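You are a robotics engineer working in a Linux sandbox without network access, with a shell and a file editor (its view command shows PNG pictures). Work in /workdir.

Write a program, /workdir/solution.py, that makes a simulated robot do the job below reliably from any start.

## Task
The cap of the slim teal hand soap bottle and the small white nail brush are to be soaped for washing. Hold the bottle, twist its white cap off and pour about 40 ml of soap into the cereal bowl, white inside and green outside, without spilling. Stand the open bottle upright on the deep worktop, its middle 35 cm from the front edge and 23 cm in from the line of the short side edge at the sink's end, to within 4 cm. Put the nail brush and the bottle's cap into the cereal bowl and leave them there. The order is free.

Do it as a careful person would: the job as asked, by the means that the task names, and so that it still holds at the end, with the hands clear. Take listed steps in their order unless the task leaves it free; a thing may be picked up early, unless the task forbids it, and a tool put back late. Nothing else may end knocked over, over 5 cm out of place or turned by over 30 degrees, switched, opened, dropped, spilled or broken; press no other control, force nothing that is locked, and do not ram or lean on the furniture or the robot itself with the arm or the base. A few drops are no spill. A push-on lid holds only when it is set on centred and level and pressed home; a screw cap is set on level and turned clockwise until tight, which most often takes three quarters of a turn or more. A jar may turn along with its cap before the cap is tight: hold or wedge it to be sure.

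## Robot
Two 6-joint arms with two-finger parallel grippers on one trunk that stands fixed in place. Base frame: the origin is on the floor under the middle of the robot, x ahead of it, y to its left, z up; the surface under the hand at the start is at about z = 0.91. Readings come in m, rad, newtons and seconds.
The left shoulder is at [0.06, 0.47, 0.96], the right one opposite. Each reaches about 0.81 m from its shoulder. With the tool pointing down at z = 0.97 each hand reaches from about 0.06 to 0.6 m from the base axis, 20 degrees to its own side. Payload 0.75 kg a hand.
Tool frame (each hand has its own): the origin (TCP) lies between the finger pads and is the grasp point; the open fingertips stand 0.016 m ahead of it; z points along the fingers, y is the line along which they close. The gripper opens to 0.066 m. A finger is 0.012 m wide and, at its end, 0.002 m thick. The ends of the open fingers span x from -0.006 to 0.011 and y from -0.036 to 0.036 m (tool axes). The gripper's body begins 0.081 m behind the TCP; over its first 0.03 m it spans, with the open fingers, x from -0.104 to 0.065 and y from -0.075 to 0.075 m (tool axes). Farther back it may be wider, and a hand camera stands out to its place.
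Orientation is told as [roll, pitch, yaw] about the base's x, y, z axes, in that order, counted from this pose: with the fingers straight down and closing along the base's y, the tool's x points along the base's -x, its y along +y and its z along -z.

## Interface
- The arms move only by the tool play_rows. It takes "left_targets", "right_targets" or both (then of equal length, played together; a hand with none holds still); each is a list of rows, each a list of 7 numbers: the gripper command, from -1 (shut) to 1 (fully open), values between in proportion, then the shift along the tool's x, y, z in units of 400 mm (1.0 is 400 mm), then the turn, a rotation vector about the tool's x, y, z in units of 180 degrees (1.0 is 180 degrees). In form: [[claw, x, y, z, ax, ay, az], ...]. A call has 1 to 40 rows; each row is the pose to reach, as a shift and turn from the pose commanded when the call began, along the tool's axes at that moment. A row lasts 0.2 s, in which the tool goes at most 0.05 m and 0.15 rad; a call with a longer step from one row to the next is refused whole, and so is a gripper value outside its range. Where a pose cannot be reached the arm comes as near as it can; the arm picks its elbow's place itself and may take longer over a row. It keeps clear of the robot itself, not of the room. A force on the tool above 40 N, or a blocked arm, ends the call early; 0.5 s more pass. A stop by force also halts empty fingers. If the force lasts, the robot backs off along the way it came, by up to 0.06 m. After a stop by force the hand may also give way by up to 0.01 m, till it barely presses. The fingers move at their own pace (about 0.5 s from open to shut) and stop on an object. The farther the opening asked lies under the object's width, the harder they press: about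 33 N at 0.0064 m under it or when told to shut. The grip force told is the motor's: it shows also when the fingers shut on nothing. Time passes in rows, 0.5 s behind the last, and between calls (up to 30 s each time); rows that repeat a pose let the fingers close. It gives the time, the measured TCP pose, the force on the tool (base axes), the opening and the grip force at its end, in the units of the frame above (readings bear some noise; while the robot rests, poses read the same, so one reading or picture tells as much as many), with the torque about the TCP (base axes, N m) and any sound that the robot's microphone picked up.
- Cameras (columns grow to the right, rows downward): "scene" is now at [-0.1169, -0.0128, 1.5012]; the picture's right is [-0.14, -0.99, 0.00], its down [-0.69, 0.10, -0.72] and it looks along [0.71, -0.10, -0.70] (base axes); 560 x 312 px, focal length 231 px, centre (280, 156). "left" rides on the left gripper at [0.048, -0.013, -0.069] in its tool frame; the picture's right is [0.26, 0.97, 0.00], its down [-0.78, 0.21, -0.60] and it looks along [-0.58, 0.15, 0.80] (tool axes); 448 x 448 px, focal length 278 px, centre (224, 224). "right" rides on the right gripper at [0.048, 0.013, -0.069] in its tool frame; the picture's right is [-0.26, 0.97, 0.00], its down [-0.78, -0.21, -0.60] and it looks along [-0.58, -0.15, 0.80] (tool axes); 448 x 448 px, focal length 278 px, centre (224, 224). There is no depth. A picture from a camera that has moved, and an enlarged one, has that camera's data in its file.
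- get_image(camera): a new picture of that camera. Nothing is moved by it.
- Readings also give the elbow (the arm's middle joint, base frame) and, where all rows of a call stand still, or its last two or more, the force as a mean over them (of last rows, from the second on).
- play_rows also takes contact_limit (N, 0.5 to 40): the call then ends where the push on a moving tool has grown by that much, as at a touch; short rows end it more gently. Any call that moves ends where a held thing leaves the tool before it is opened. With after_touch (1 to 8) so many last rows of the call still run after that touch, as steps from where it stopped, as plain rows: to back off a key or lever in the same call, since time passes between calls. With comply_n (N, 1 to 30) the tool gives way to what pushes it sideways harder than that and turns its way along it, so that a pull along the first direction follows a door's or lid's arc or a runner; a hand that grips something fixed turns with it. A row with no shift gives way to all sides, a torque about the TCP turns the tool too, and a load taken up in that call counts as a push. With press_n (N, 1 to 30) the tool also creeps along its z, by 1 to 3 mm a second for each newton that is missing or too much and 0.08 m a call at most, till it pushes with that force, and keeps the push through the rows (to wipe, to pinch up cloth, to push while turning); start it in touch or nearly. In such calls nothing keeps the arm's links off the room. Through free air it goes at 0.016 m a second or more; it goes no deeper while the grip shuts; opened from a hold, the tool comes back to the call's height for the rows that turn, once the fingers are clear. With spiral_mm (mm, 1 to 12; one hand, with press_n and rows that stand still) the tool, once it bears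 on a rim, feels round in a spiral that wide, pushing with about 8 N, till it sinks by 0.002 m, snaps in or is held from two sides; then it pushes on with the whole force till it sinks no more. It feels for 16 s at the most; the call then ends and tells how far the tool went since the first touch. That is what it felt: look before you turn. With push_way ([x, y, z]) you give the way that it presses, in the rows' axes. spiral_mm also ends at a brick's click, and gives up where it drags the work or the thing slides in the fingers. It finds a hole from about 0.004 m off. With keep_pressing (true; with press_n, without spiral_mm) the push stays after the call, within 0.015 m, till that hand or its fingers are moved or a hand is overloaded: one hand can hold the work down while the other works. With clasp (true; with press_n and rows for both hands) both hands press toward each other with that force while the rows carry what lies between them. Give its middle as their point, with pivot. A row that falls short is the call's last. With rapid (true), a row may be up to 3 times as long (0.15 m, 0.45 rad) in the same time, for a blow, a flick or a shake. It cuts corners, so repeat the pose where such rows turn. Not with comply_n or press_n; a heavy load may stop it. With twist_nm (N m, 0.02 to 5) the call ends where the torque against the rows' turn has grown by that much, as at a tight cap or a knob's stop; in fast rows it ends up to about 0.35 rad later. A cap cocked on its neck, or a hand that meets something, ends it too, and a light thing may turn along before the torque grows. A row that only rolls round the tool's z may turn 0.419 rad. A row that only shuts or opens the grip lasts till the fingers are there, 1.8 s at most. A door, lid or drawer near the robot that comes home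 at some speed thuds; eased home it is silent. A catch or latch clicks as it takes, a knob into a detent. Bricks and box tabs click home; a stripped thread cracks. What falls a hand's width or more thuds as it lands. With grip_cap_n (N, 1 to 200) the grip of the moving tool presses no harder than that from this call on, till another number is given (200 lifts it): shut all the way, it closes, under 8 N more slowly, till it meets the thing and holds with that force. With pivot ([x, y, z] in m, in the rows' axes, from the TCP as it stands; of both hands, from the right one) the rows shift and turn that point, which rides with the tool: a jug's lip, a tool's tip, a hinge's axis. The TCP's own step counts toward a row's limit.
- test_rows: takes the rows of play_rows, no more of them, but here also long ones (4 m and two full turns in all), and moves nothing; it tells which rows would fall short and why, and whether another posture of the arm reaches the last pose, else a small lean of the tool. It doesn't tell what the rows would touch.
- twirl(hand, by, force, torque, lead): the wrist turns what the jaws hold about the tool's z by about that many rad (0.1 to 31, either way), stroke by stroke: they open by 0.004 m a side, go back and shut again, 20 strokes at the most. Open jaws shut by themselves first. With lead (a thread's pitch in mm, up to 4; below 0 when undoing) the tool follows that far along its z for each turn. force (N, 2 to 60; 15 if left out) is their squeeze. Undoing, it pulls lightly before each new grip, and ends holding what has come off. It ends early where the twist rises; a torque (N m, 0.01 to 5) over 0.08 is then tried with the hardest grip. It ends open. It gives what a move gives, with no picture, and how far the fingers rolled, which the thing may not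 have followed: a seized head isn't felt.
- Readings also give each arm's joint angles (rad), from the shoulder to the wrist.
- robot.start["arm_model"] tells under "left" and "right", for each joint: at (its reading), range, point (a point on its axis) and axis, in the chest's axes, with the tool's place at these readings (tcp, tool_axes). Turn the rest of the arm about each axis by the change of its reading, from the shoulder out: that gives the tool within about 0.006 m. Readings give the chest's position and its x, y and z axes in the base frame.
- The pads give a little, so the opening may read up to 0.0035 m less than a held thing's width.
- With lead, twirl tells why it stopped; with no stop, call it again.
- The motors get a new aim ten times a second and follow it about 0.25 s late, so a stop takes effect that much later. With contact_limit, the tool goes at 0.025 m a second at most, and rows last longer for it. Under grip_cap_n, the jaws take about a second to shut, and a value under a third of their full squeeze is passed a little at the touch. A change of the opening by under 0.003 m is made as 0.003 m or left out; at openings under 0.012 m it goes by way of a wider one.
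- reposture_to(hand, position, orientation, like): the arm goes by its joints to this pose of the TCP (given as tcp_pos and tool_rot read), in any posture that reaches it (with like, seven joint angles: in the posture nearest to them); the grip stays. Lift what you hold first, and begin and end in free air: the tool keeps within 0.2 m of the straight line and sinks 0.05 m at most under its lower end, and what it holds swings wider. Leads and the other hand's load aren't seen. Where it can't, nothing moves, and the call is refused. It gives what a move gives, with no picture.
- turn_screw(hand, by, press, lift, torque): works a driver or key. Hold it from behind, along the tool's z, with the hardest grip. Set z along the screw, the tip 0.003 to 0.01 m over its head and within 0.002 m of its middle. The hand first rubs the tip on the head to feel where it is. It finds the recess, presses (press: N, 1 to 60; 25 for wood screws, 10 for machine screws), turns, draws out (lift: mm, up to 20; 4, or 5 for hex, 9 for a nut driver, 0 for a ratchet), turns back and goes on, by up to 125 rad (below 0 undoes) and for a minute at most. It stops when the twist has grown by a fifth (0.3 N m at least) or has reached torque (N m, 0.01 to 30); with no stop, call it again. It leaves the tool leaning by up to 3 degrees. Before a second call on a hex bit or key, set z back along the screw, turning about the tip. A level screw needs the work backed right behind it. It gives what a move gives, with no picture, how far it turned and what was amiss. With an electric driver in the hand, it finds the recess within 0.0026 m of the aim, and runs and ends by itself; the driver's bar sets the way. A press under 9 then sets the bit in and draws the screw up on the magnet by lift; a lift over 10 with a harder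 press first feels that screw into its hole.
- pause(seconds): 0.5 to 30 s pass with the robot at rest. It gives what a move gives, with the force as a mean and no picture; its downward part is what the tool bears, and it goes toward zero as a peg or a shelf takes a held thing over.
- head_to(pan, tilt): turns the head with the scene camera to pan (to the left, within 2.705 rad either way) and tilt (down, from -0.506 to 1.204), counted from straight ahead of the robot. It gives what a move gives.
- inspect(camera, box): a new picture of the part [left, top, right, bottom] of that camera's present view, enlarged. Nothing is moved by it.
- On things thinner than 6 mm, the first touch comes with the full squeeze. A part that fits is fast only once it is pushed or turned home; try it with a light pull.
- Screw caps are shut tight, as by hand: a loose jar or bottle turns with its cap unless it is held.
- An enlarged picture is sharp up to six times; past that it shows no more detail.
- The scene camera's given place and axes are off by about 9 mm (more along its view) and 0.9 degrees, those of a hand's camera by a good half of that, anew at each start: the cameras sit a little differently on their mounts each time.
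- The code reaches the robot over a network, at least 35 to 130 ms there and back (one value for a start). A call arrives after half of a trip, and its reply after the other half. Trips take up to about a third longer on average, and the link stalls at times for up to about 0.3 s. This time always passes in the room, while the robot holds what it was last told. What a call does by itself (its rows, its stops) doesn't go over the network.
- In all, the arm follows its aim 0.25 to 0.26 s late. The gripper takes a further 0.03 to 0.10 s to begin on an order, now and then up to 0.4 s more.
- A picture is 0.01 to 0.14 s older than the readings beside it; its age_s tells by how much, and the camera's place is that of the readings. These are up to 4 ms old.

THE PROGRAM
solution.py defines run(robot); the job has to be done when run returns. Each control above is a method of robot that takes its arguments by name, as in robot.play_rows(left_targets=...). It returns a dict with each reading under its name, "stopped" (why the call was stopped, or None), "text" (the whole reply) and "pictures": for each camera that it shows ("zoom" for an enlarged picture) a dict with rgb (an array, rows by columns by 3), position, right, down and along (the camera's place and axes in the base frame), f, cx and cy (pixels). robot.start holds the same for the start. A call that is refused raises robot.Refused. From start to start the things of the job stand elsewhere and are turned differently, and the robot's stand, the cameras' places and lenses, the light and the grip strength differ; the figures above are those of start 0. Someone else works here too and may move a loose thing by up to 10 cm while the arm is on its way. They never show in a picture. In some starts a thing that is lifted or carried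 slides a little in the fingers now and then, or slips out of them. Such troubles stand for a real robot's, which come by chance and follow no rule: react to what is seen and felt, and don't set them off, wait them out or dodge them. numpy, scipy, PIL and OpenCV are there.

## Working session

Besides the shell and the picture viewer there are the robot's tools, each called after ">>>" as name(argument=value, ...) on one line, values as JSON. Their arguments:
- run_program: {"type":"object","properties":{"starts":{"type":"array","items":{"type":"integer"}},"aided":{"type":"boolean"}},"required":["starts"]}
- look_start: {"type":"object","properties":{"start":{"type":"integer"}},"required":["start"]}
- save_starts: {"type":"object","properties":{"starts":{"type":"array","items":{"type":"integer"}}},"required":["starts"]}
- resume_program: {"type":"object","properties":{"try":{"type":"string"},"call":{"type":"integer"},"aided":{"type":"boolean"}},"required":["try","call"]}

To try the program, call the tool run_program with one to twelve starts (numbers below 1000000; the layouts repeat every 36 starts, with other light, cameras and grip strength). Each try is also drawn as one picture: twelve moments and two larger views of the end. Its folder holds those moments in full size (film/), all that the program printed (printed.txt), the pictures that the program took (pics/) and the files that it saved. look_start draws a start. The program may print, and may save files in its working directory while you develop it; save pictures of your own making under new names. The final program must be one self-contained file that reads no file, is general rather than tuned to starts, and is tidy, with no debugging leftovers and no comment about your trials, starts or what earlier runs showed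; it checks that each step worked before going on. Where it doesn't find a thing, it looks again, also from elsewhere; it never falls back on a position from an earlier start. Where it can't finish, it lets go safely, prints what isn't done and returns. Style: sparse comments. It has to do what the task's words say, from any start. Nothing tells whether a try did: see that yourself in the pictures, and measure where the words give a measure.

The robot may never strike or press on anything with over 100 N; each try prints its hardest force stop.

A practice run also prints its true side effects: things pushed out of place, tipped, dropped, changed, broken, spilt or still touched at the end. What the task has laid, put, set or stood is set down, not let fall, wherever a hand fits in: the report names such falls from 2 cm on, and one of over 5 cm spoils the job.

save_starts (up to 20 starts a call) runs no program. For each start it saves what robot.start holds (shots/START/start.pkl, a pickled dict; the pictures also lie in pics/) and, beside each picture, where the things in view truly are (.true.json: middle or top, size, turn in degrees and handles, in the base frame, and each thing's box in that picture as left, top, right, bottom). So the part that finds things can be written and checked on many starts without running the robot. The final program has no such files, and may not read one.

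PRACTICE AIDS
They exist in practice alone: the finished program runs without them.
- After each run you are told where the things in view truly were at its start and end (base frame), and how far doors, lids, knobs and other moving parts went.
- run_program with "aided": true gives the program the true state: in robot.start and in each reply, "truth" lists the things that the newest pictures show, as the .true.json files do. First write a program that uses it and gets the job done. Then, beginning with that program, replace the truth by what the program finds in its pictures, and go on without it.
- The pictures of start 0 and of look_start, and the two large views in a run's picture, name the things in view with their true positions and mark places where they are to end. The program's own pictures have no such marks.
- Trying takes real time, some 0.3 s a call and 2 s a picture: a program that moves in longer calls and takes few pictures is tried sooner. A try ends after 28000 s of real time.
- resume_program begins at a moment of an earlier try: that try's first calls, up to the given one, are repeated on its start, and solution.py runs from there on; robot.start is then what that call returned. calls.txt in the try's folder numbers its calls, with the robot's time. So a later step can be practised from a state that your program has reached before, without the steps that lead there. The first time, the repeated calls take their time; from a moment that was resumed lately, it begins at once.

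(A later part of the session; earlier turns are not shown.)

```bash
cd /workdir && ls src runs && wc -l src/*.py && cat build.sh && cat src/a_kin.py src/b_arm.py
```

```text
runs:
003_start5
004_start0
005_start0
006_start0
007_start0
008_start0
009_start0
010_start24
010_start7
011_start10
011_start13
011_start19
011_start28
012_start0
012_start11
012_start14
012_start21
012_start26
012_start3
013_start3
014_start14

src:
a_kin.py
b_arm.py
c_cam.py
d_cal.py
e_things.py
f_find.py
g_room.py
h_plan.py
i_job.py
x_dev.py
  191 src/a_kin.py
  148 src/b_arm.py
  190 src/c_cam.py
   38 src/d_cal.py
  120 src/e_things.py
  161 src/f_find.py
  170 src/g_room.py
  190 src/h_plan.py
  474 src/i_job.py
   89 src/x_dev.py
 1771 total
#!/bin/bash
cd /workdir; cat src/[a-i]_*.py > solution.py; [ "$1" = final ] || cat src/x_dev.py >> solution.py; python3 -m py_compile solution.py && wc -l solution.py
"""Uncaps the hand soap, pours 40 ml into the bowl, stands the bottle and lays cap and brush in the soap.

Lengths are in metres and angles in radians, in the robot's base frame unless told otherwise.
"""
import heapq
from collections import Counter, namedtuple
from itertools import product

import cv2
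import numpy as np
from scipy import ndimage
from scipy.optimize import least_squares, minimize
from scipy.spatial.distance import cdist
from scipy.spatial.transform import Rotation

TABLE = 0.91
GOAL_FROM_CORNER = np.array([0.35, 0.23, 0.0])
DOSE_ML = 40.0

X, Y, UP = np.eye(3)
HANDS = ("left", "right")
OTHER = {"left": "right", "right": "left"}
SIDE = {"left": 1.0, "right": -1.0}


class Trouble(Exception):
    """A step didn't work and has to be thought over."""


# ---------------------------------------------------------------- geometry

def unit(v):
    return np.asarray(v, float) / (np.linalg.norm(v) + 1e-12)


def span(a, b):
    """Level distance between two points."""
    return float(np.hypot(a[0] - b[0], a[1] - b[1]))


def turn_vector(v):
    v = np.array(v, float)
    return cv2.Rodrigues(v)[0] if v.ndim == 1 else Rotation.from_rotvec(v).as_matrix()


def turn(axis, angle):
    return turn_vector(np.multiply.outer(angle, axis))


def rot_vector(R):
    return Rotation.from_matrix(np.array(R)).as_rotvec()


def heading(angle):
    return np.array([np.cos(angle), np.sin(angle), 0.0])


def bearing(v):
    return float(np.arctan2(v[1], v[0]))


def wrap(angle, period=2 * np.pi):
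    return (angle + period / 2) % period - period / 2


def ramp(x, low, high):
    return np.clip((x - low) / (high - low), 0, 1)


class Pose:
    """A place and axes, or an array of them."""

    def __init__(self, p, R=np.eye(3)):
        self.p, self.R = np.asarray(p, float), np.asarray(R, float)

    def __mul__(self, other):
        return Pose(self.p + (self.R @ other.p[..., None])[..., 0], self.R @ other.R)

    def __getitem__(self, k):
        return Pose(self.p[k], self.R[k])

    def inv(self):
        return Pose(-(self.p[..., None, :] @ self.R)[..., 0, :], np.swapaxes(self.R, -1, -2))

    def apply(self, points):
        points = np.asarray(points, float)
        if points.ndim == 1:
            return self.p + self.R @ points
        return points @ np.swapaxes(self.R, -1, -2) + self.p[..., None, :]

    def shifted(self, d):
        return Pose(self.p + d, self.R)

    def backed(self, d):
        return self.shifted(-d * self.R[..., 2])

    def turned(self, R, about):
        return Pose(about + R @ (self.p - about), R @ self.R)

    def yaw(self):
        return bearing(self.R[:, 0])


def standing(x, y, yaw=0.0, lift=0.0):
    x, y, yaw, lift = np.broadcast_arrays(x, y, yaw, lift)
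    return Pose(np.stack([x, y, TABLE + lift], -1), turn(UP, yaw))


def choices(*ranges):
    """Every combination of the ranges, as one array for each."""
    return np.array(list(product(*ranges))).T


def through(poses, step=0.02, angle=0.08, pivot=np.zeros(3)):
    """Even steps from the first pose through the others, with the pivot going straight."""
    places, axes = [poses[0].p[None]], [poses[0].R[None]]
    for a, b in zip(poses, poses[1:]):
        w = rot_vector(b.R @ a.R.T)
        n = int(np.ceil(max(np.linalg.norm(b.p - a.p) / step, np.linalg.norm(w) / angle, 1e-6)))
        share = np.arange(1, n + 1)[:, None] / n
        R = turn_vector(share * w) @ a.R
        places.append((1 - share) * a.apply(pivot) + share * b.apply(pivot) - R @ pivot)
        axes.append(R)
    return Pose(np.vstack(places), np.vstack(axes))


# ---------------------------------------------------------------- arm kinematics

TOOL_DOWN = np.diag([-1.0, 1.0, -1.0])
SHOULDER = {h: np.array([0.06, 0.47 * SIDE[h], 0.96]) for h in HANDS}
UPPER_ARM, FOREARM, ELBOW_OFFSET = 0.3059, 0.30, 0.1961
WRIST = np.array([0.0, 0.0, -0.1998])
JOINT_LOW = np.array([-3.054, -1.815, 0.035, -3.054, -1.833, -3.054])
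JOINT_HIGH = np.array([3.054, 1.222, 3.107, 3.054, 2.199, 3.054])
FULL_OPENING = 0.066
FINGERTIP = np.array([0.003, 0.0, 0.016])


def tool_axes(yaw, pitch):
    """Fingers pointing along yaw and pitch below level, closing level."""
    return turn(UP, yaw) @ turn(Y, pitch - np.pi / 2) @ TOOL_DOWN


def arm_points(hand, q):
    """Elbow, wrist and tool pose for six joint angles (or an array of such)."""
    s, q = -SIDE[hand], np.moveaxis(np.asarray(q, float), -1, 0)
    waist = turn(UP, s * q[0])
    elbow = SHOULDER[hand] + (waist @ turn(Y, q[1] + ELBOW_OFFSET))[..., 2] * UPPER_ARM
    fore = waist @ turn(Y, q[1] + q[2])
    wrist = elbow + fore[..., 2] * FOREARM
    R = fore @ turn(UP, s * q[3]) @ turn(Y, q[4]) @ turn(UP, s * q[5])
    return elbow, wrist, Pose(wrist - R @ WRIST, R)


def tool_at(hand, q):
    return arm_points(hand, q)[2]


def solve_arm(hand, pose, bend):
    """Joint angles for poses, with the wrist bent the way of bend's sign; beyond reach the elbow is straight."""
    s, way = -SIDE[hand], 1.0 if bend > 0 else -1.0
    w = np.moveaxis(pose.apply(WRIST) - SHOULDER[hand], -1, 0)
    d = np.linalg.norm(w, axis=0)
    yaw, lean = np.arctan2(w[1], w[0]), np.arctan2(np.hypot(w[0], w[1]), w[2])
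    upper = lean - np.arccos(np.clip((UPPER_ARM ** 2 + d * d - FOREARM ** 2) / (2 * UPPER_ARM * d), -1, 1))
    fore = lean + np.arccos(np.clip((FOREARM ** 2 + d * d - UPPER_ARM ** 2) / (2 * FOREARM * d), -1, 1))
    M = turn(Y, -fore) @ turn(UP, -yaw) @ pose.R
    return np.stack([s * yaw, upper - ELBOW_OFFSET, fore - upper + ELBOW_OFFSET,
                     s * np.arctan2(way * M[..., 1, 2], way * M[..., 0, 2]),
                     way * np.arccos(np.clip(M[..., 2, 2], -1, 1)),
                     s * np.arctan2(way * M[..., 2, 1], -way * M[..., 2, 0])], -1)


def joint_margin(q):
    """How far joint angles keep from their stops, a stretched elbow and a straight wrist."""
    stops = np.minimum(q - JOINT_LOW, JOINT_HIGH - q).min(-1)
    return np.minimum(stops, np.minimum(q[..., 2] - ELBOW_OFFSET - 0.1, np.abs(q[..., 4]) - 0.05))


def track(hand, poses, bend, margin=0.1):
    """Joint angles along an array of poses; None where the arm can't follow them smoothly."""
    q = solve_arm(hand, poses, bend)
    if joint_margin(q).min() < margin or (len(q) > 1 and np.abs(np.diff(q, axis=0)).max() > 0.45):
        return None
    return q


def joint_line(a, b, step):
    """Joint angles from a to b, easing in and out."""
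    t = np.linspace(0, 1, int(np.max(np.abs(b - a) * [1, 1, 1, 0.6, 0.6, 0.6]) / step) + 3)[:, None]
    return a + (b - a) * (0.3 * t + 0.7 * t * t * (3 - 2 * t))


# ---------------------------------------------------------------- moving

JOINT_FRICTION = np.array([0.003, 0.0145, 0.0075, 0.004, 0.004, 0.004])


def joint_sag(q):
    return np.array([0, 0.012 + 0.018 * np.sin(q[1] + ELBOW_OFFSET), 0.012, 0, 0.001, 0])


class Arm:
    """One arm: where it is, where it is meant to be, and the lead that its soft joints need."""

    def __init__(self, hand, state):
        self.hand, self.state = hand, state
        self.zero = np.zeros(6)
        self.grip = 1.0
        self.way_out = []
        self.resume_from_reading()

    def resume_from_reading(self):
        self.command, self.aim = self.reading(), self.joints()
        self.lean, self.trim = np.zeros(6), np.zeros(6)
        self.in_step = False

    def reading(self):
        R = Rotation.from_euler("xyz", self.state[self.hand + "_tool_rot"]).as_matrix()
        return Pose(self.state[self.hand + "_tcp_pos"], R @ TOOL_DOWN)

    def joints(self):
        return np.delete(np.array(self.state[self.hand + "_joint angles"], float), 2) + self.zero

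    def error(self):
        """Takes poses as the motors read them to where they truly are."""
        q = self.joints()
        return tool_at(self.hand, q) * tool_at(self.hand, q - self.zero).inv()

    def pose(self):
        return self.error() * self.reading()

    def aimed(self):
        return tool_at(self.hand, self.aim)

    def width(self):
        return self.state[self.hand + "_width"]

    def opening(self):
        return (self.grip + 1) / 2 * FULL_OPENING

    def led(self, q):
        motor = q - self.zero - joint_sag(q) + JOINT_FRICTION * self.lean + self.trim
        return tool_at(self.hand, np.clip(motor, JOINT_LOW + 0.005, JOINT_HIGH - 0.005))

    def commands(self, joint_path):
        out = [self.command]
        for q in joint_path:
            self.lean = np.clip(self.lean + (q - self.aim) / 0.002, -1, 1)
            self.trim *= np.exp(-np.abs(q - self.aim) / 0.3)
            self.aim = np.array(q)
            out.append(self.led(q))
        return through(out, 0.048, 0.144)[1:]

    def rows(self, poses):
        steps = self.command.inv() * poses
        return np.column_stack([np.full(len(steps.p), self.grip), steps.p / 0.4, rot_vector(steps.R) / np.pi]).tolist()


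class Body:
    """The robot's controls, in true base coordinates."""

    def __init__(self, robot):
        self.robot = robot
        self.state = dict(robot.start)
        self.arms = {h: Arm(h, self.state) for h in HANDS}

    def call(self, control, **arguments):
        try:
            reply = getattr(self.robot, control)(**arguments)
        except self.robot.Refused as refusal:
            raise Trouble(f"{control} was refused: {refusal}") from refusal
        self.state.update(reply)
        return reply

    def check(self, hand, reply):
        why = reply["stopped"] or ("out of reach" if "out of reach" in reply["text"] else None)
        if why:
            self.arms[hand].resume_from_reading()
            raise Trouble(f"the {hand} arm stopped short ({why})")

    def play(self, hand, joint_path):
        arm = self.arms[hand]
        poses = arm.commands(joint_path)
        for i in range(0, len(poses.p), 40):
            part = poses[i:i + 40]
            self.check(hand, self.call("play_rows", **{hand + "_targets": arm.rows(part)}))
            arm.command = part[-1]

    def move(self, hand, *poses, step=0.012, angle=0.08, pivot=np.zeros(3)):
        arm = self.arms[hand]
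        path = track(hand, through([arm.aimed(), *poses], step, angle, pivot), arm.aim[4], 0.0)
        if path is None:
            raise Trouble(f"the {hand} arm can't follow its path")
        self.play(hand, path[1:])

    def reposture(self, hand, q):
        """Goes joint by joint, which also brings the commanded pose in step with the robot's."""
        arm = self.arms[hand]
        arm.lean, arm.trim = ramp(q - arm.aim, -0.01, 0.01) * 2 - 1, np.zeros(6)
        pose = arm.led(q)
        reply = self.call("reposture_to", hand=hand, position=pose.p.tolist(),
                          orientation=Rotation.from_matrix(pose.R @ TOOL_DOWN).as_euler("xyz").tolist(),
                          like=np.insert(q - arm.zero, 2, 0.0).tolist())
        arm.command, arm.aim, arm.in_step = pose, np.array(q), True
        self.check(hand, reply)

    def follow(self, hand, stops, step):
        """Goes through postures; rows can't take the wrist through its straight position, reposture can."""
        arm, rows = self.arms[hand], []
        for a, b in zip([arm.aim, *stops], stops):
            if arm.in_step and a[4] * b[4] > 0 and min(abs(a[4]), abs(b[4])) > 0.13:
                rows += list(joint_line(a, b, step)[1:])
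                continue
            if rows:
                self.play(hand, rows)
            self.reposture(hand, b)
            rows = []
        if rows:
            self.play(hand, rows)

    def settle(self, hand, tolerance=0.0015, tries=3):
        """Takes up what lag is left, joint by joint."""
        arm = self.arms[hand]
        for _ in range(tries):
            now, goal = arm.pose(), arm.aimed()
            if np.linalg.norm(goal.p - now.p) < tolerance and np.linalg.norm(rot_vector(goal.R @ now.R.T)) < 0.012:
                return
            lag = wrap(arm.aim - solve_arm(hand, now, arm.aim[4]))
            lag[np.abs(lag) < 0.0012] = 0
            arm.trim = np.clip(arm.trim + lag * np.where(lag * arm.lean > 0, 0.9, 0.5), -0.04, 0.04)
            arm.lean = np.where(lag == 0, arm.lean, np.sign(lag))
            self.play(hand, [arm.aim])

    def set_grip(self, hand, width):
        arm = self.arms[hand]
        arm.grip = float(np.clip(2 * width / FULL_OPENING - 1, -1, 1))
        self.call("play_rows", **{hand + "_targets": [[arm.grip, 0, 0, 0, 0, 0, 0]] * 2})
        return arm.width()
```

```bash
cd /workdir && cat src/c_cam.py src/d_cal.py src/e_things.py
```

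```text
# ---------------------------------------------------------------- pictures

def blur(image, sigma):
    return cv2.GaussianBlur(np.asarray(image, np.float32), (0, 0), sigma)


def sample(image, uv, border=cv2.BORDER_REPLICATE):
    uv = np.asarray(uv, np.float32)
    flat = uv.reshape(-1, 2)
    n = len(flat)
    block = np.resize(np.clip(flat, -9999, 9999), (n // 1024 + 1, 1024, 2))
    out = cv2.remap(image, block, None, cv2.INTER_LINEAR, borderMode=border)
    return out.reshape(-1, *image.shape[2:])[:n].reshape(uv.shape[:-1] + image.shape[2:])


def simplex_search(cost, start, steps, calls=400):
    start, steps = np.asarray(start, float), np.asarray(steps, float)
    corners = np.vstack([np.zeros(len(start)), np.eye(len(start))])
    fit = minimize(lambda x: cost(start + x * steps), corners[0], method="Nelder-Mead",
                   options={"initial_simplex": corners, "xatol": 0.02, "fatol": 1e9, "maxfev": calls})
    return start + fit.x * steps


class View:
    """A picture and the pose of its camera (axes: right, down, along)."""

    def __init__(self, picture):
        self.rgb = np.asarray(picture["rgb"], np.float32)
        self.f = float(picture["f"])
        self.centre = np.array([picture["cx"], picture["cy"]], float) - 0.5
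        U, _, Vt = np.linalg.svd(np.array([picture["right"], picture["down"], picture["along"]], float).T)
        self.pose = Pose(picture["position"], U @ Vt)
        self.size = np.array(self.rgb.shape[1::-1])

    def grade(self, tint):
        """Colour classes, from 0 to 1, judged against the worktop's own colour."""
        c = np.log(blur(self.rgb, 0.7) + 4) - np.log(np.float32(tint) + 4)
        self.light, self.red, self.blue = c[..., 1], c[..., 0] - c[..., 1], c[..., 2] - c[..., 1]
        self.lit = ramp(self.light, -1.1, -0.7)
        self.pale = ramp(self.blue, 0.02, 0.15) * self.lit
        self.teal = ramp(-self.red, 0.09, 0.33) * self.pale
        self.white = self.pale * ramp(self.light + self.red, -0.7, 0.2) * (1 - self.teal)
        self.cool = ramp(self.blue - self.red, 0.08, 0.5) * self.lit
        self.bare = ramp(np.abs(self.blue), 0.11, 0.05) * ramp(np.abs(self.red), 0.18, 0.1) * self.lit
        return self

    def project(self, points):
        c = (np.asarray(points, float) - self.pose.p) @ self.pose.R
        return self.centre + self.f * c[..., :2] / np.maximum(c[..., 2:], 1e-3)

    def rays(self, pixels):
        d = (np.asarray(pixels, float) - self.centre) / self.f
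        return np.concatenate([d, np.ones_like(d[..., :1])], -1) @ self.pose.R.T

    def on_level(self, pixels, z):
        d = self.rays(pixels)
        return self.pose.p + d * (z - self.pose.p[2]) / np.minimum(d[..., 2:], -1e-3)

    def shows(self, points, margin=0):
        uv = self.project(points)
        return np.all((uv >= margin) & (uv <= self.size - 1 - margin), -1)

    def pixels_per_metre(self, point):
        return self.f / max((point - self.pose.p) @ self.pose.R[:, 2], 0.02)

    def read(self, image, points):
        return sample(image, self.project(points), cv2.BORDER_CONSTANT)

    def mask(self, parts):
        """The pixels that convex parts cover."""
        out = np.zeros(self.rgb.shape[:2], np.uint8)
        for part in parts:
            hull = cv2.convexHull(np.float32(np.clip(self.project(part), -2000, 2000)))
            cv2.fillConvexPoly(out, np.int32(hull * 16), 255, cv2.LINE_8, 4)
        return out

    def outline(self, parts, spacing):
        """Points on the silhouette of convex parts, as weights of their corners, and outward normals."""
        corners = np.vstack(parts)
        uv = self.project(corners)
        rows, normals, first = [], [], 0
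        for part in parts:
            loop = first + cv2.convexHull(np.float32(uv[first:first + len(part)]), returnPoints=False).ravel()
            weights, normal = spread(uv, np.append(loop, loop[0]), spacing)
            rows.append(weights)
            normals.append(normal)
            first += len(part)
        rows, normals = np.vstack(rows), np.vstack(normals)
        outer = sample(self.mask(parts), rows @ uv + 2.5 * normals) < 128
        return rows[outer], normals[outer]


def spread(uv, chain, spacing):
    step = np.diff(uv[chain], axis=0)
    length = np.linalg.norm(step, axis=1) + 1e-9
    run = np.append(0, np.cumsum(length))
    n = int(np.clip(run[-1] / spacing, 6, 200))
    at = (np.arange(n) + 0.5) * run[-1] / n
    k = np.searchsorted(run, at) - 1
    share = (at - run[k]) / length[k]
    weights = np.zeros((n, len(uv)))
    weights[np.arange(n), chain[k]] += 1 - share
    weights[np.arange(n), chain[k + 1]] += share
    return weights, np.stack([step[k, 1], -step[k, 0]], 1) / length[k, None]


def snap(sights, model, start, slack, reaches=(8, 5, 3, 2), outline=None):
    """Fits model(x), a list of convex parts, to where each view's evidence falls off.

    Returns x and the share of the outline that lies on such an edge.
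    """
    start, slack = np.asarray(start, float), np.asarray(slack, float)
    x, share = start.copy(), 0.0
    for reach in reaches:
        parts = model(x)
        corners = np.vstack(parts)
        nudged = [np.vstack(model(x + d)) for d in np.diag(slack * 0.01)]
        slopes, offsets, strengths = [], [], []
        for view, evidence in sights:
            weights, normal = (outline or view.outline)(parts, 3.0)
            uv = weights @ view.project(corners)
            inside = np.all((uv > 2) & (uv < view.size - 3), 1)
            weights, normal, uv = weights[inside], normal[inside], uv[inside]
            if len(uv) < 6:
                continue
            t = np.arange(-reach - 1.5, reach + 1.6, 0.5)
            profile = sample(evidence, uv[:, None] + t[:, None] * normal[:, None])
            fall, t = profile[:, :-6] - profile[:, 6:], t[3:-3]
            best = np.argmax(fall * (1 - 0.4 * (t / reach) ** 2), 1)
            strength = np.maximum(fall[np.arange(len(best)), best], 0)
            near = np.maximum(fall - 0.6 * strength[:, None], 0) * (np.abs(t - t[best][:, None]) <= 2) + 1e-9
            offsets.append((near * t).sum(1) / near.sum(1))
            strengths.append(ramp(strength, 0.08, 0.35))
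            slopes.append(np.stack([((weights @ view.project(c) - uv) * normal).sum(1) * 100 for c in nudged], 1))
        if not offsets:
            return x, 0.0
        A, b, strength = np.vstack(slopes), np.concatenate(offsets), np.concatenate(strengths)
        step = np.zeros(len(x))
        for width in (reach, reach / 2, reach / 3, reach / 3):
            w = 0.3 * strength / (1 + ((b - A @ step) / max(width, 0.8)) ** 2) ** 2
            step = np.linalg.solve(A.T @ (A * w[:, None]) + np.eye(len(x)), A.T @ (w * b) - (x - start) / slack)
        x = x + step * slack
        share = float(np.mean(strength * (np.abs(b - A @ step) < 1.5)))
    return x, share


def room_rotation(views, reach):
    """The turn, in base axes, that makes the straight lines in the views plumb, level and square."""
    normals, middles, lengths = [], [], []
    for view in views:
        grey = np.log(blur(view.rgb.mean(2), 0.6) + 12)
        grey = np.clip(128 + 220 * (grey - blur(grey, 12)), 0, 255).astype(np.uint8)
        found = cv2.createLineSegmentDetector().detect(cv2.resize(grey, None, fx=2, fy=2,
                                                                  interpolation=cv2.INTER_CUBIC))[0]
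        if found is None:
            continue
        ends = (found.reshape(-1, 2, 2) - 0.5) / 2
        length = np.linalg.norm(ends[:, 0] - ends[:, 1], axis=1)
        rays = view.rays(ends[length > 12])
        normals.append(np.cross(rays[:, 0], rays[:, 1]))
        middles.append(rays.sum(1))
        lengths.append(length[length > 12])
    if not normals:
        return None
    n, m, length = np.vstack(normals), np.vstack(middles), np.concatenate(lengths)
    n /= np.linalg.norm(n, axis=1)[:, None]
    m /= np.linalg.norm(m, axis=1)[:, None]
    noise = 0.0015 + 0.25 / length ** 1.1

    def misfit(w):
        R = turn_vector(w)
        slant = (n @ R.T) / np.sqrt(1.02 - (m @ R.T) ** 2)
        return np.abs(slant).min(1)

    def cost(w, slack):
        return -np.sum(np.sqrt(length) / (1 + (misfit(w) / (noise + slack)) ** 2))

    steps = np.linspace(-reach, reach, 7)
    starts = sorted(([a, b, c] for a in steps for b in steps for c in steps), key=lambda w: cost(w, reach / 6))
    fits = []
    for w in starts[:4]:
        for slack in (reach / 10, 0.0):
            w = simplex_search(lambda x: cost(x, slack), w, [reach / 10] * 3)
        fits.append(w)
    w = min(fits, key=lambda x: cost(x, 0.0))
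    if np.sum(misfit(w) < noise) < 15 or np.abs(w).max() > 1.3 * reach:
        return None
    return turn_vector(w)


FINGER_EDGE = np.array([[-0.0087, 0.0346, -0.006], [-0.0015, 0.0327, 0.016], [0.0083, 0.0327, 0.016],
                        [0.0083, 0.0342, 0.016], [0.0122, 0.0459, -0.006]])


def fit_mount(views, tool):
    """How far a hand's camera sits from its told place, in its own axes, by the open fingers in its views."""
    greys = [blur(v.rgb.mean(2), 0.7) for v in views]
    dark = np.mean([ramp(g / np.percentile(g, 80), 0.7, 0.2) for g in greys], 0)
    view = views[0]
    edges = [tool.apply(FINGER_EDGE), tool.apply(FINGER_EDGE[::-1] * [1, -1, 1])]

    def model(x):
        return [(view.pose * Pose(x[:3], turn_vector(x[3:])).inv() * view.pose.inv()).apply(e) for e in edges]

    def outline(parts, spacing):
        pieces = [spread(view.project(np.vstack(parts)), np.arange(5) + k, spacing) for k in (0, 5)]
        return np.vstack([p[0] for p in pieces]), np.vstack([p[1] for p in pieces])

    x, share = snap([(view, dark)], model, np.zeros(6), [0.005] * 6, (40, 24, 12, 6, 3, 2), outline)
    return x[:3] if share > 0.6 else np.zeros(3)


def fit_joint_zeros(hand, shots):
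    """Joint offsets and the camera's turn on its mount, by the room's lines in (joint readings, view) pairs."""
    shots = [(q, view.pose.R, room_rotation([view], 0.16)) for q, view in shots]

    def misfit(x):
        out = [x[:6] / [0.03, 0.01, 0.01, 0.04, 0.03, 0.06], x[6:] / 0.008]
        for q, camera, seen in shots:
            if seen is not None:
                error = tool_at(hand, q + x[:6]).R @ tool_at(hand, q).R.T
                out.append(rot_vector(error @ camera @ turn_vector(x[6:]) @ (seen @ camera).T) / 0.004)
        return np.concatenate(out)

    x = least_squares(misfit, np.zeros(9), loss="soft_l1").x
    return x[:6], turn_vector(x[6:])


# ---------------------------------------------------------------- the things of the job

def ring(a, b, z, power=2.0, n=24):
    t = np.arange(n) * 2 * np.pi / n
    c, s = np.cos(t), np.sin(t)
    return np.stack([a * np.sign(c) * np.abs(c) ** (2 / power),
                     b * np.sign(s) * np.abs(s) ** (2 / power), np.full(n, z)], 1)


# Half width, half thickness and height of the bottle's sections.
BOTTLE_SECTIONS = [(0.0263, 0.0138, 0.0), (0.0298, 0.017, 0.008), (0.0272, 0.016, 0.05),
                   (0.0226, 0.0134, 0.1), (0.0249, 0.0138, 0.132), (0.0145, 0.0129, 0.146)]
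BOTTLE_RINGS = [ring(*section, 3.0) for section in BOTTLE_SECTIONS]
BOTTLE_PARTS = [np.vstack(BOTTLE_RINGS[a:b]) for a, b in ((0, 3), (2, 4), (3, 5), (4, 6))]
BOTTLE_BALLS = [(x, 0, z, 0.016) for x in (-0.013, 0.013) for z in np.linspace(0.016, 0.128, 7)]
BOTTLE_BALLS += [(0, 0, 0.151, 0.015)]
NECK = np.vstack([ring(0.0115, 0.0115, z) for z in (0.146, 0.162)])
LIP = np.array([0.0, 0.0, 0.162])

CAP_RADIUS, CAP_HEIGHT, CAP_SEAT = 0.0135, 0.015, Pose([0, 0, 0.15])
CAP_SHELL = np.vstack([ring(CAP_RADIUS, CAP_RADIUS, z) for z in (0, CAP_HEIGHT)])
CAP_BALLS = [(x, y, 0.0075, 0.0075) for x, y, _ in ring(0.008, 0.008, 0, n=6)]

BRUSH_BACK = np.vstack([ring(0.036, 0.014, 0.012, 8), ring(0.036, 0.014, 0.019, 8), ring(0.0297, 0.0107, 0.0347, 5)])
BRUSH_BALLS = [(x, 0, z, 0.014) for x in (-0.024, -0.008, 0.008, 0.024) for z in (0.014, 0.024)]

# Radius and height along the inside of the bowl, and the millilitres up to there.
WALL_HEIGHT = np.linspace(0.0107, 0.067, 60)
WALL_RADIUS = np.interp(WALL_HEIGHT, [0.0107, 0.0151, 0.0187, 0.0235, 0.0272, 0.043, 0.058, 0.067],
                        [0.034, 0.0379, 0.0425, 0.049, 0.0522, 0.0635, 0.0705, 0.0732])
WALL_ML = np.append(0, np.cumsum(np.pi * WALL_RADIUS[1:] * WALL_RADIUS[:-1] * np.diff(WALL_HEIGHT))) * 1e6
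RIM_RADIUS, RIM_HEIGHT = WALL_RADIUS[-1], WALL_HEIGHT[-1]
RIM = ring(RIM_RADIUS, RIM_RADIUS, RIM_HEIGHT, n=48)

# The tool's pose on a thing before the jaws shut, and the thing's pose in the tool after it.
Grasp = namedtuple("Grasp", "kind tool hold liking")


def grasps(height, pitch, yaws, skews=(0.0,), liking=0.0):
    return [Grasp((height, pitch), Pose(height * UP, tool_axes(yaw + skew, pitch)),
                  Pose(height * UP, tool_axes(yaw, pitch)).inv(), liking - 0.6 * abs(skew))
            for yaw in yaws for skew in skews]


def low_grasps(tips, yaws):
    """From above, at several slants, with the fingertips so high over the worktop."""
    return [g for slant in (0.0, -0.25, 0.25, -0.5, 0.5, -0.7, 0.7)
            for g in grasps(tips + 0.016 * np.cos(slant) + 0.006 * abs(np.sin(slant)), np.pi / 2 + slant, yaws,
                            liking=-0.25 * abs(slant))]


ENDS, ALL_ROUND, SKEWS = (0.0, np.pi), np.arange(16) * np.pi / 8, (0.0, -0.13, 0.13, -0.26, 0.26)
HALF_TURN = np.arange(12) * np.pi / 12
POURING_GRASPS = grasps(0.083, 0.25, ENDS, SKEWS) + grasps(0.087, 0.33, ENDS, SKEWS, -0.1)
BODY_GRASPS = POURING_GRASPS + grasps(0.1, 0.6, ENDS, SKEWS, -0.15)
LIFTING_GRASPS = BODY_GRASPS + [g for pitch in (0.35, 0.7) for g in grasps(0.158, pitch, ALL_ROUND, liking=-0.5)]


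class Thing:
    """A shape for the eyes, balls for the planner, and where it is: standing free or in a hand."""
    balls, grasps, yaws, leans = [], [], [0.0], [0.0]
    opening, back = 0.054, 0.07
    pose = hand = hold = sunk_at = None

    @property
    def middle(self):
        return np.vstack(self.parts).mean(0)

    def parts_at(self, pose):
        return [pose.apply(part) for part in self.parts]

    def balls_at(self, pose):
        balls = np.array(self.balls, float).reshape(-1, 4)
        return pose.apply(balls[:, :3]), balls[:, 3]

    def seen_at(self, pose):
        """Takes a new pose, keeping to the old yaw as far as the shape's symmetry allows."""
        old = self.pose.yaw() if self.pose else 0.0
        self.pose = standing(*pose.p[:2], old + (wrap(pose.yaw() - old, np.pi) if len(self.yaws) > 1 else 0.0))

    def evidence(self, view):
        return view.white

    def plausible(self, view, pose):
        return True


class Bottle(Thing):
    name, balls, grasps, yaws = "bottle", BOTTLE_BALLS, LIFTING_GRASPS, HALF_TURN
    parts = BOTTLE_PARTS + [CAP_SEAT.apply(CAP_SHELL)]
    opening, back, radius = FULL_OPENING, 0.085, 0.03
    capped = True

    def lose_cap(self):
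        self.capped, self.parts, self.grasps = False, BOTTLE_PARTS + [NECK], BODY_GRASPS

    def evidence(self, view):
        return view.cool if view.close else 0.7 * view.pale + 0.3 * view.cool

    def plausible(self, view, pose):
        return view.read(view.cool, pose.apply(np.linspace(0.005, 0.1, 20)[:, None] * UP)).max() > 0.6


class Cap(Thing):
    name, parts, balls, radius = "cap", [CAP_SHELL], CAP_BALLS, 0.014
    grasps, leans = low_grasps(0.004, ALL_ROUND), (0.0, -0.3, 0.3)


class Brush(Thing):
    name, parts, balls, radius = "nail brush", [BRUSH_BACK], BRUSH_BALLS, 0.037
    grasps, yaws = low_grasps(0.009, ENDS), HALF_TURN


class Bowl(Thing):
    name, parts, radius = "bowl", [RIM], 0.076

    def evidence(self, view):
        return view.pale
```

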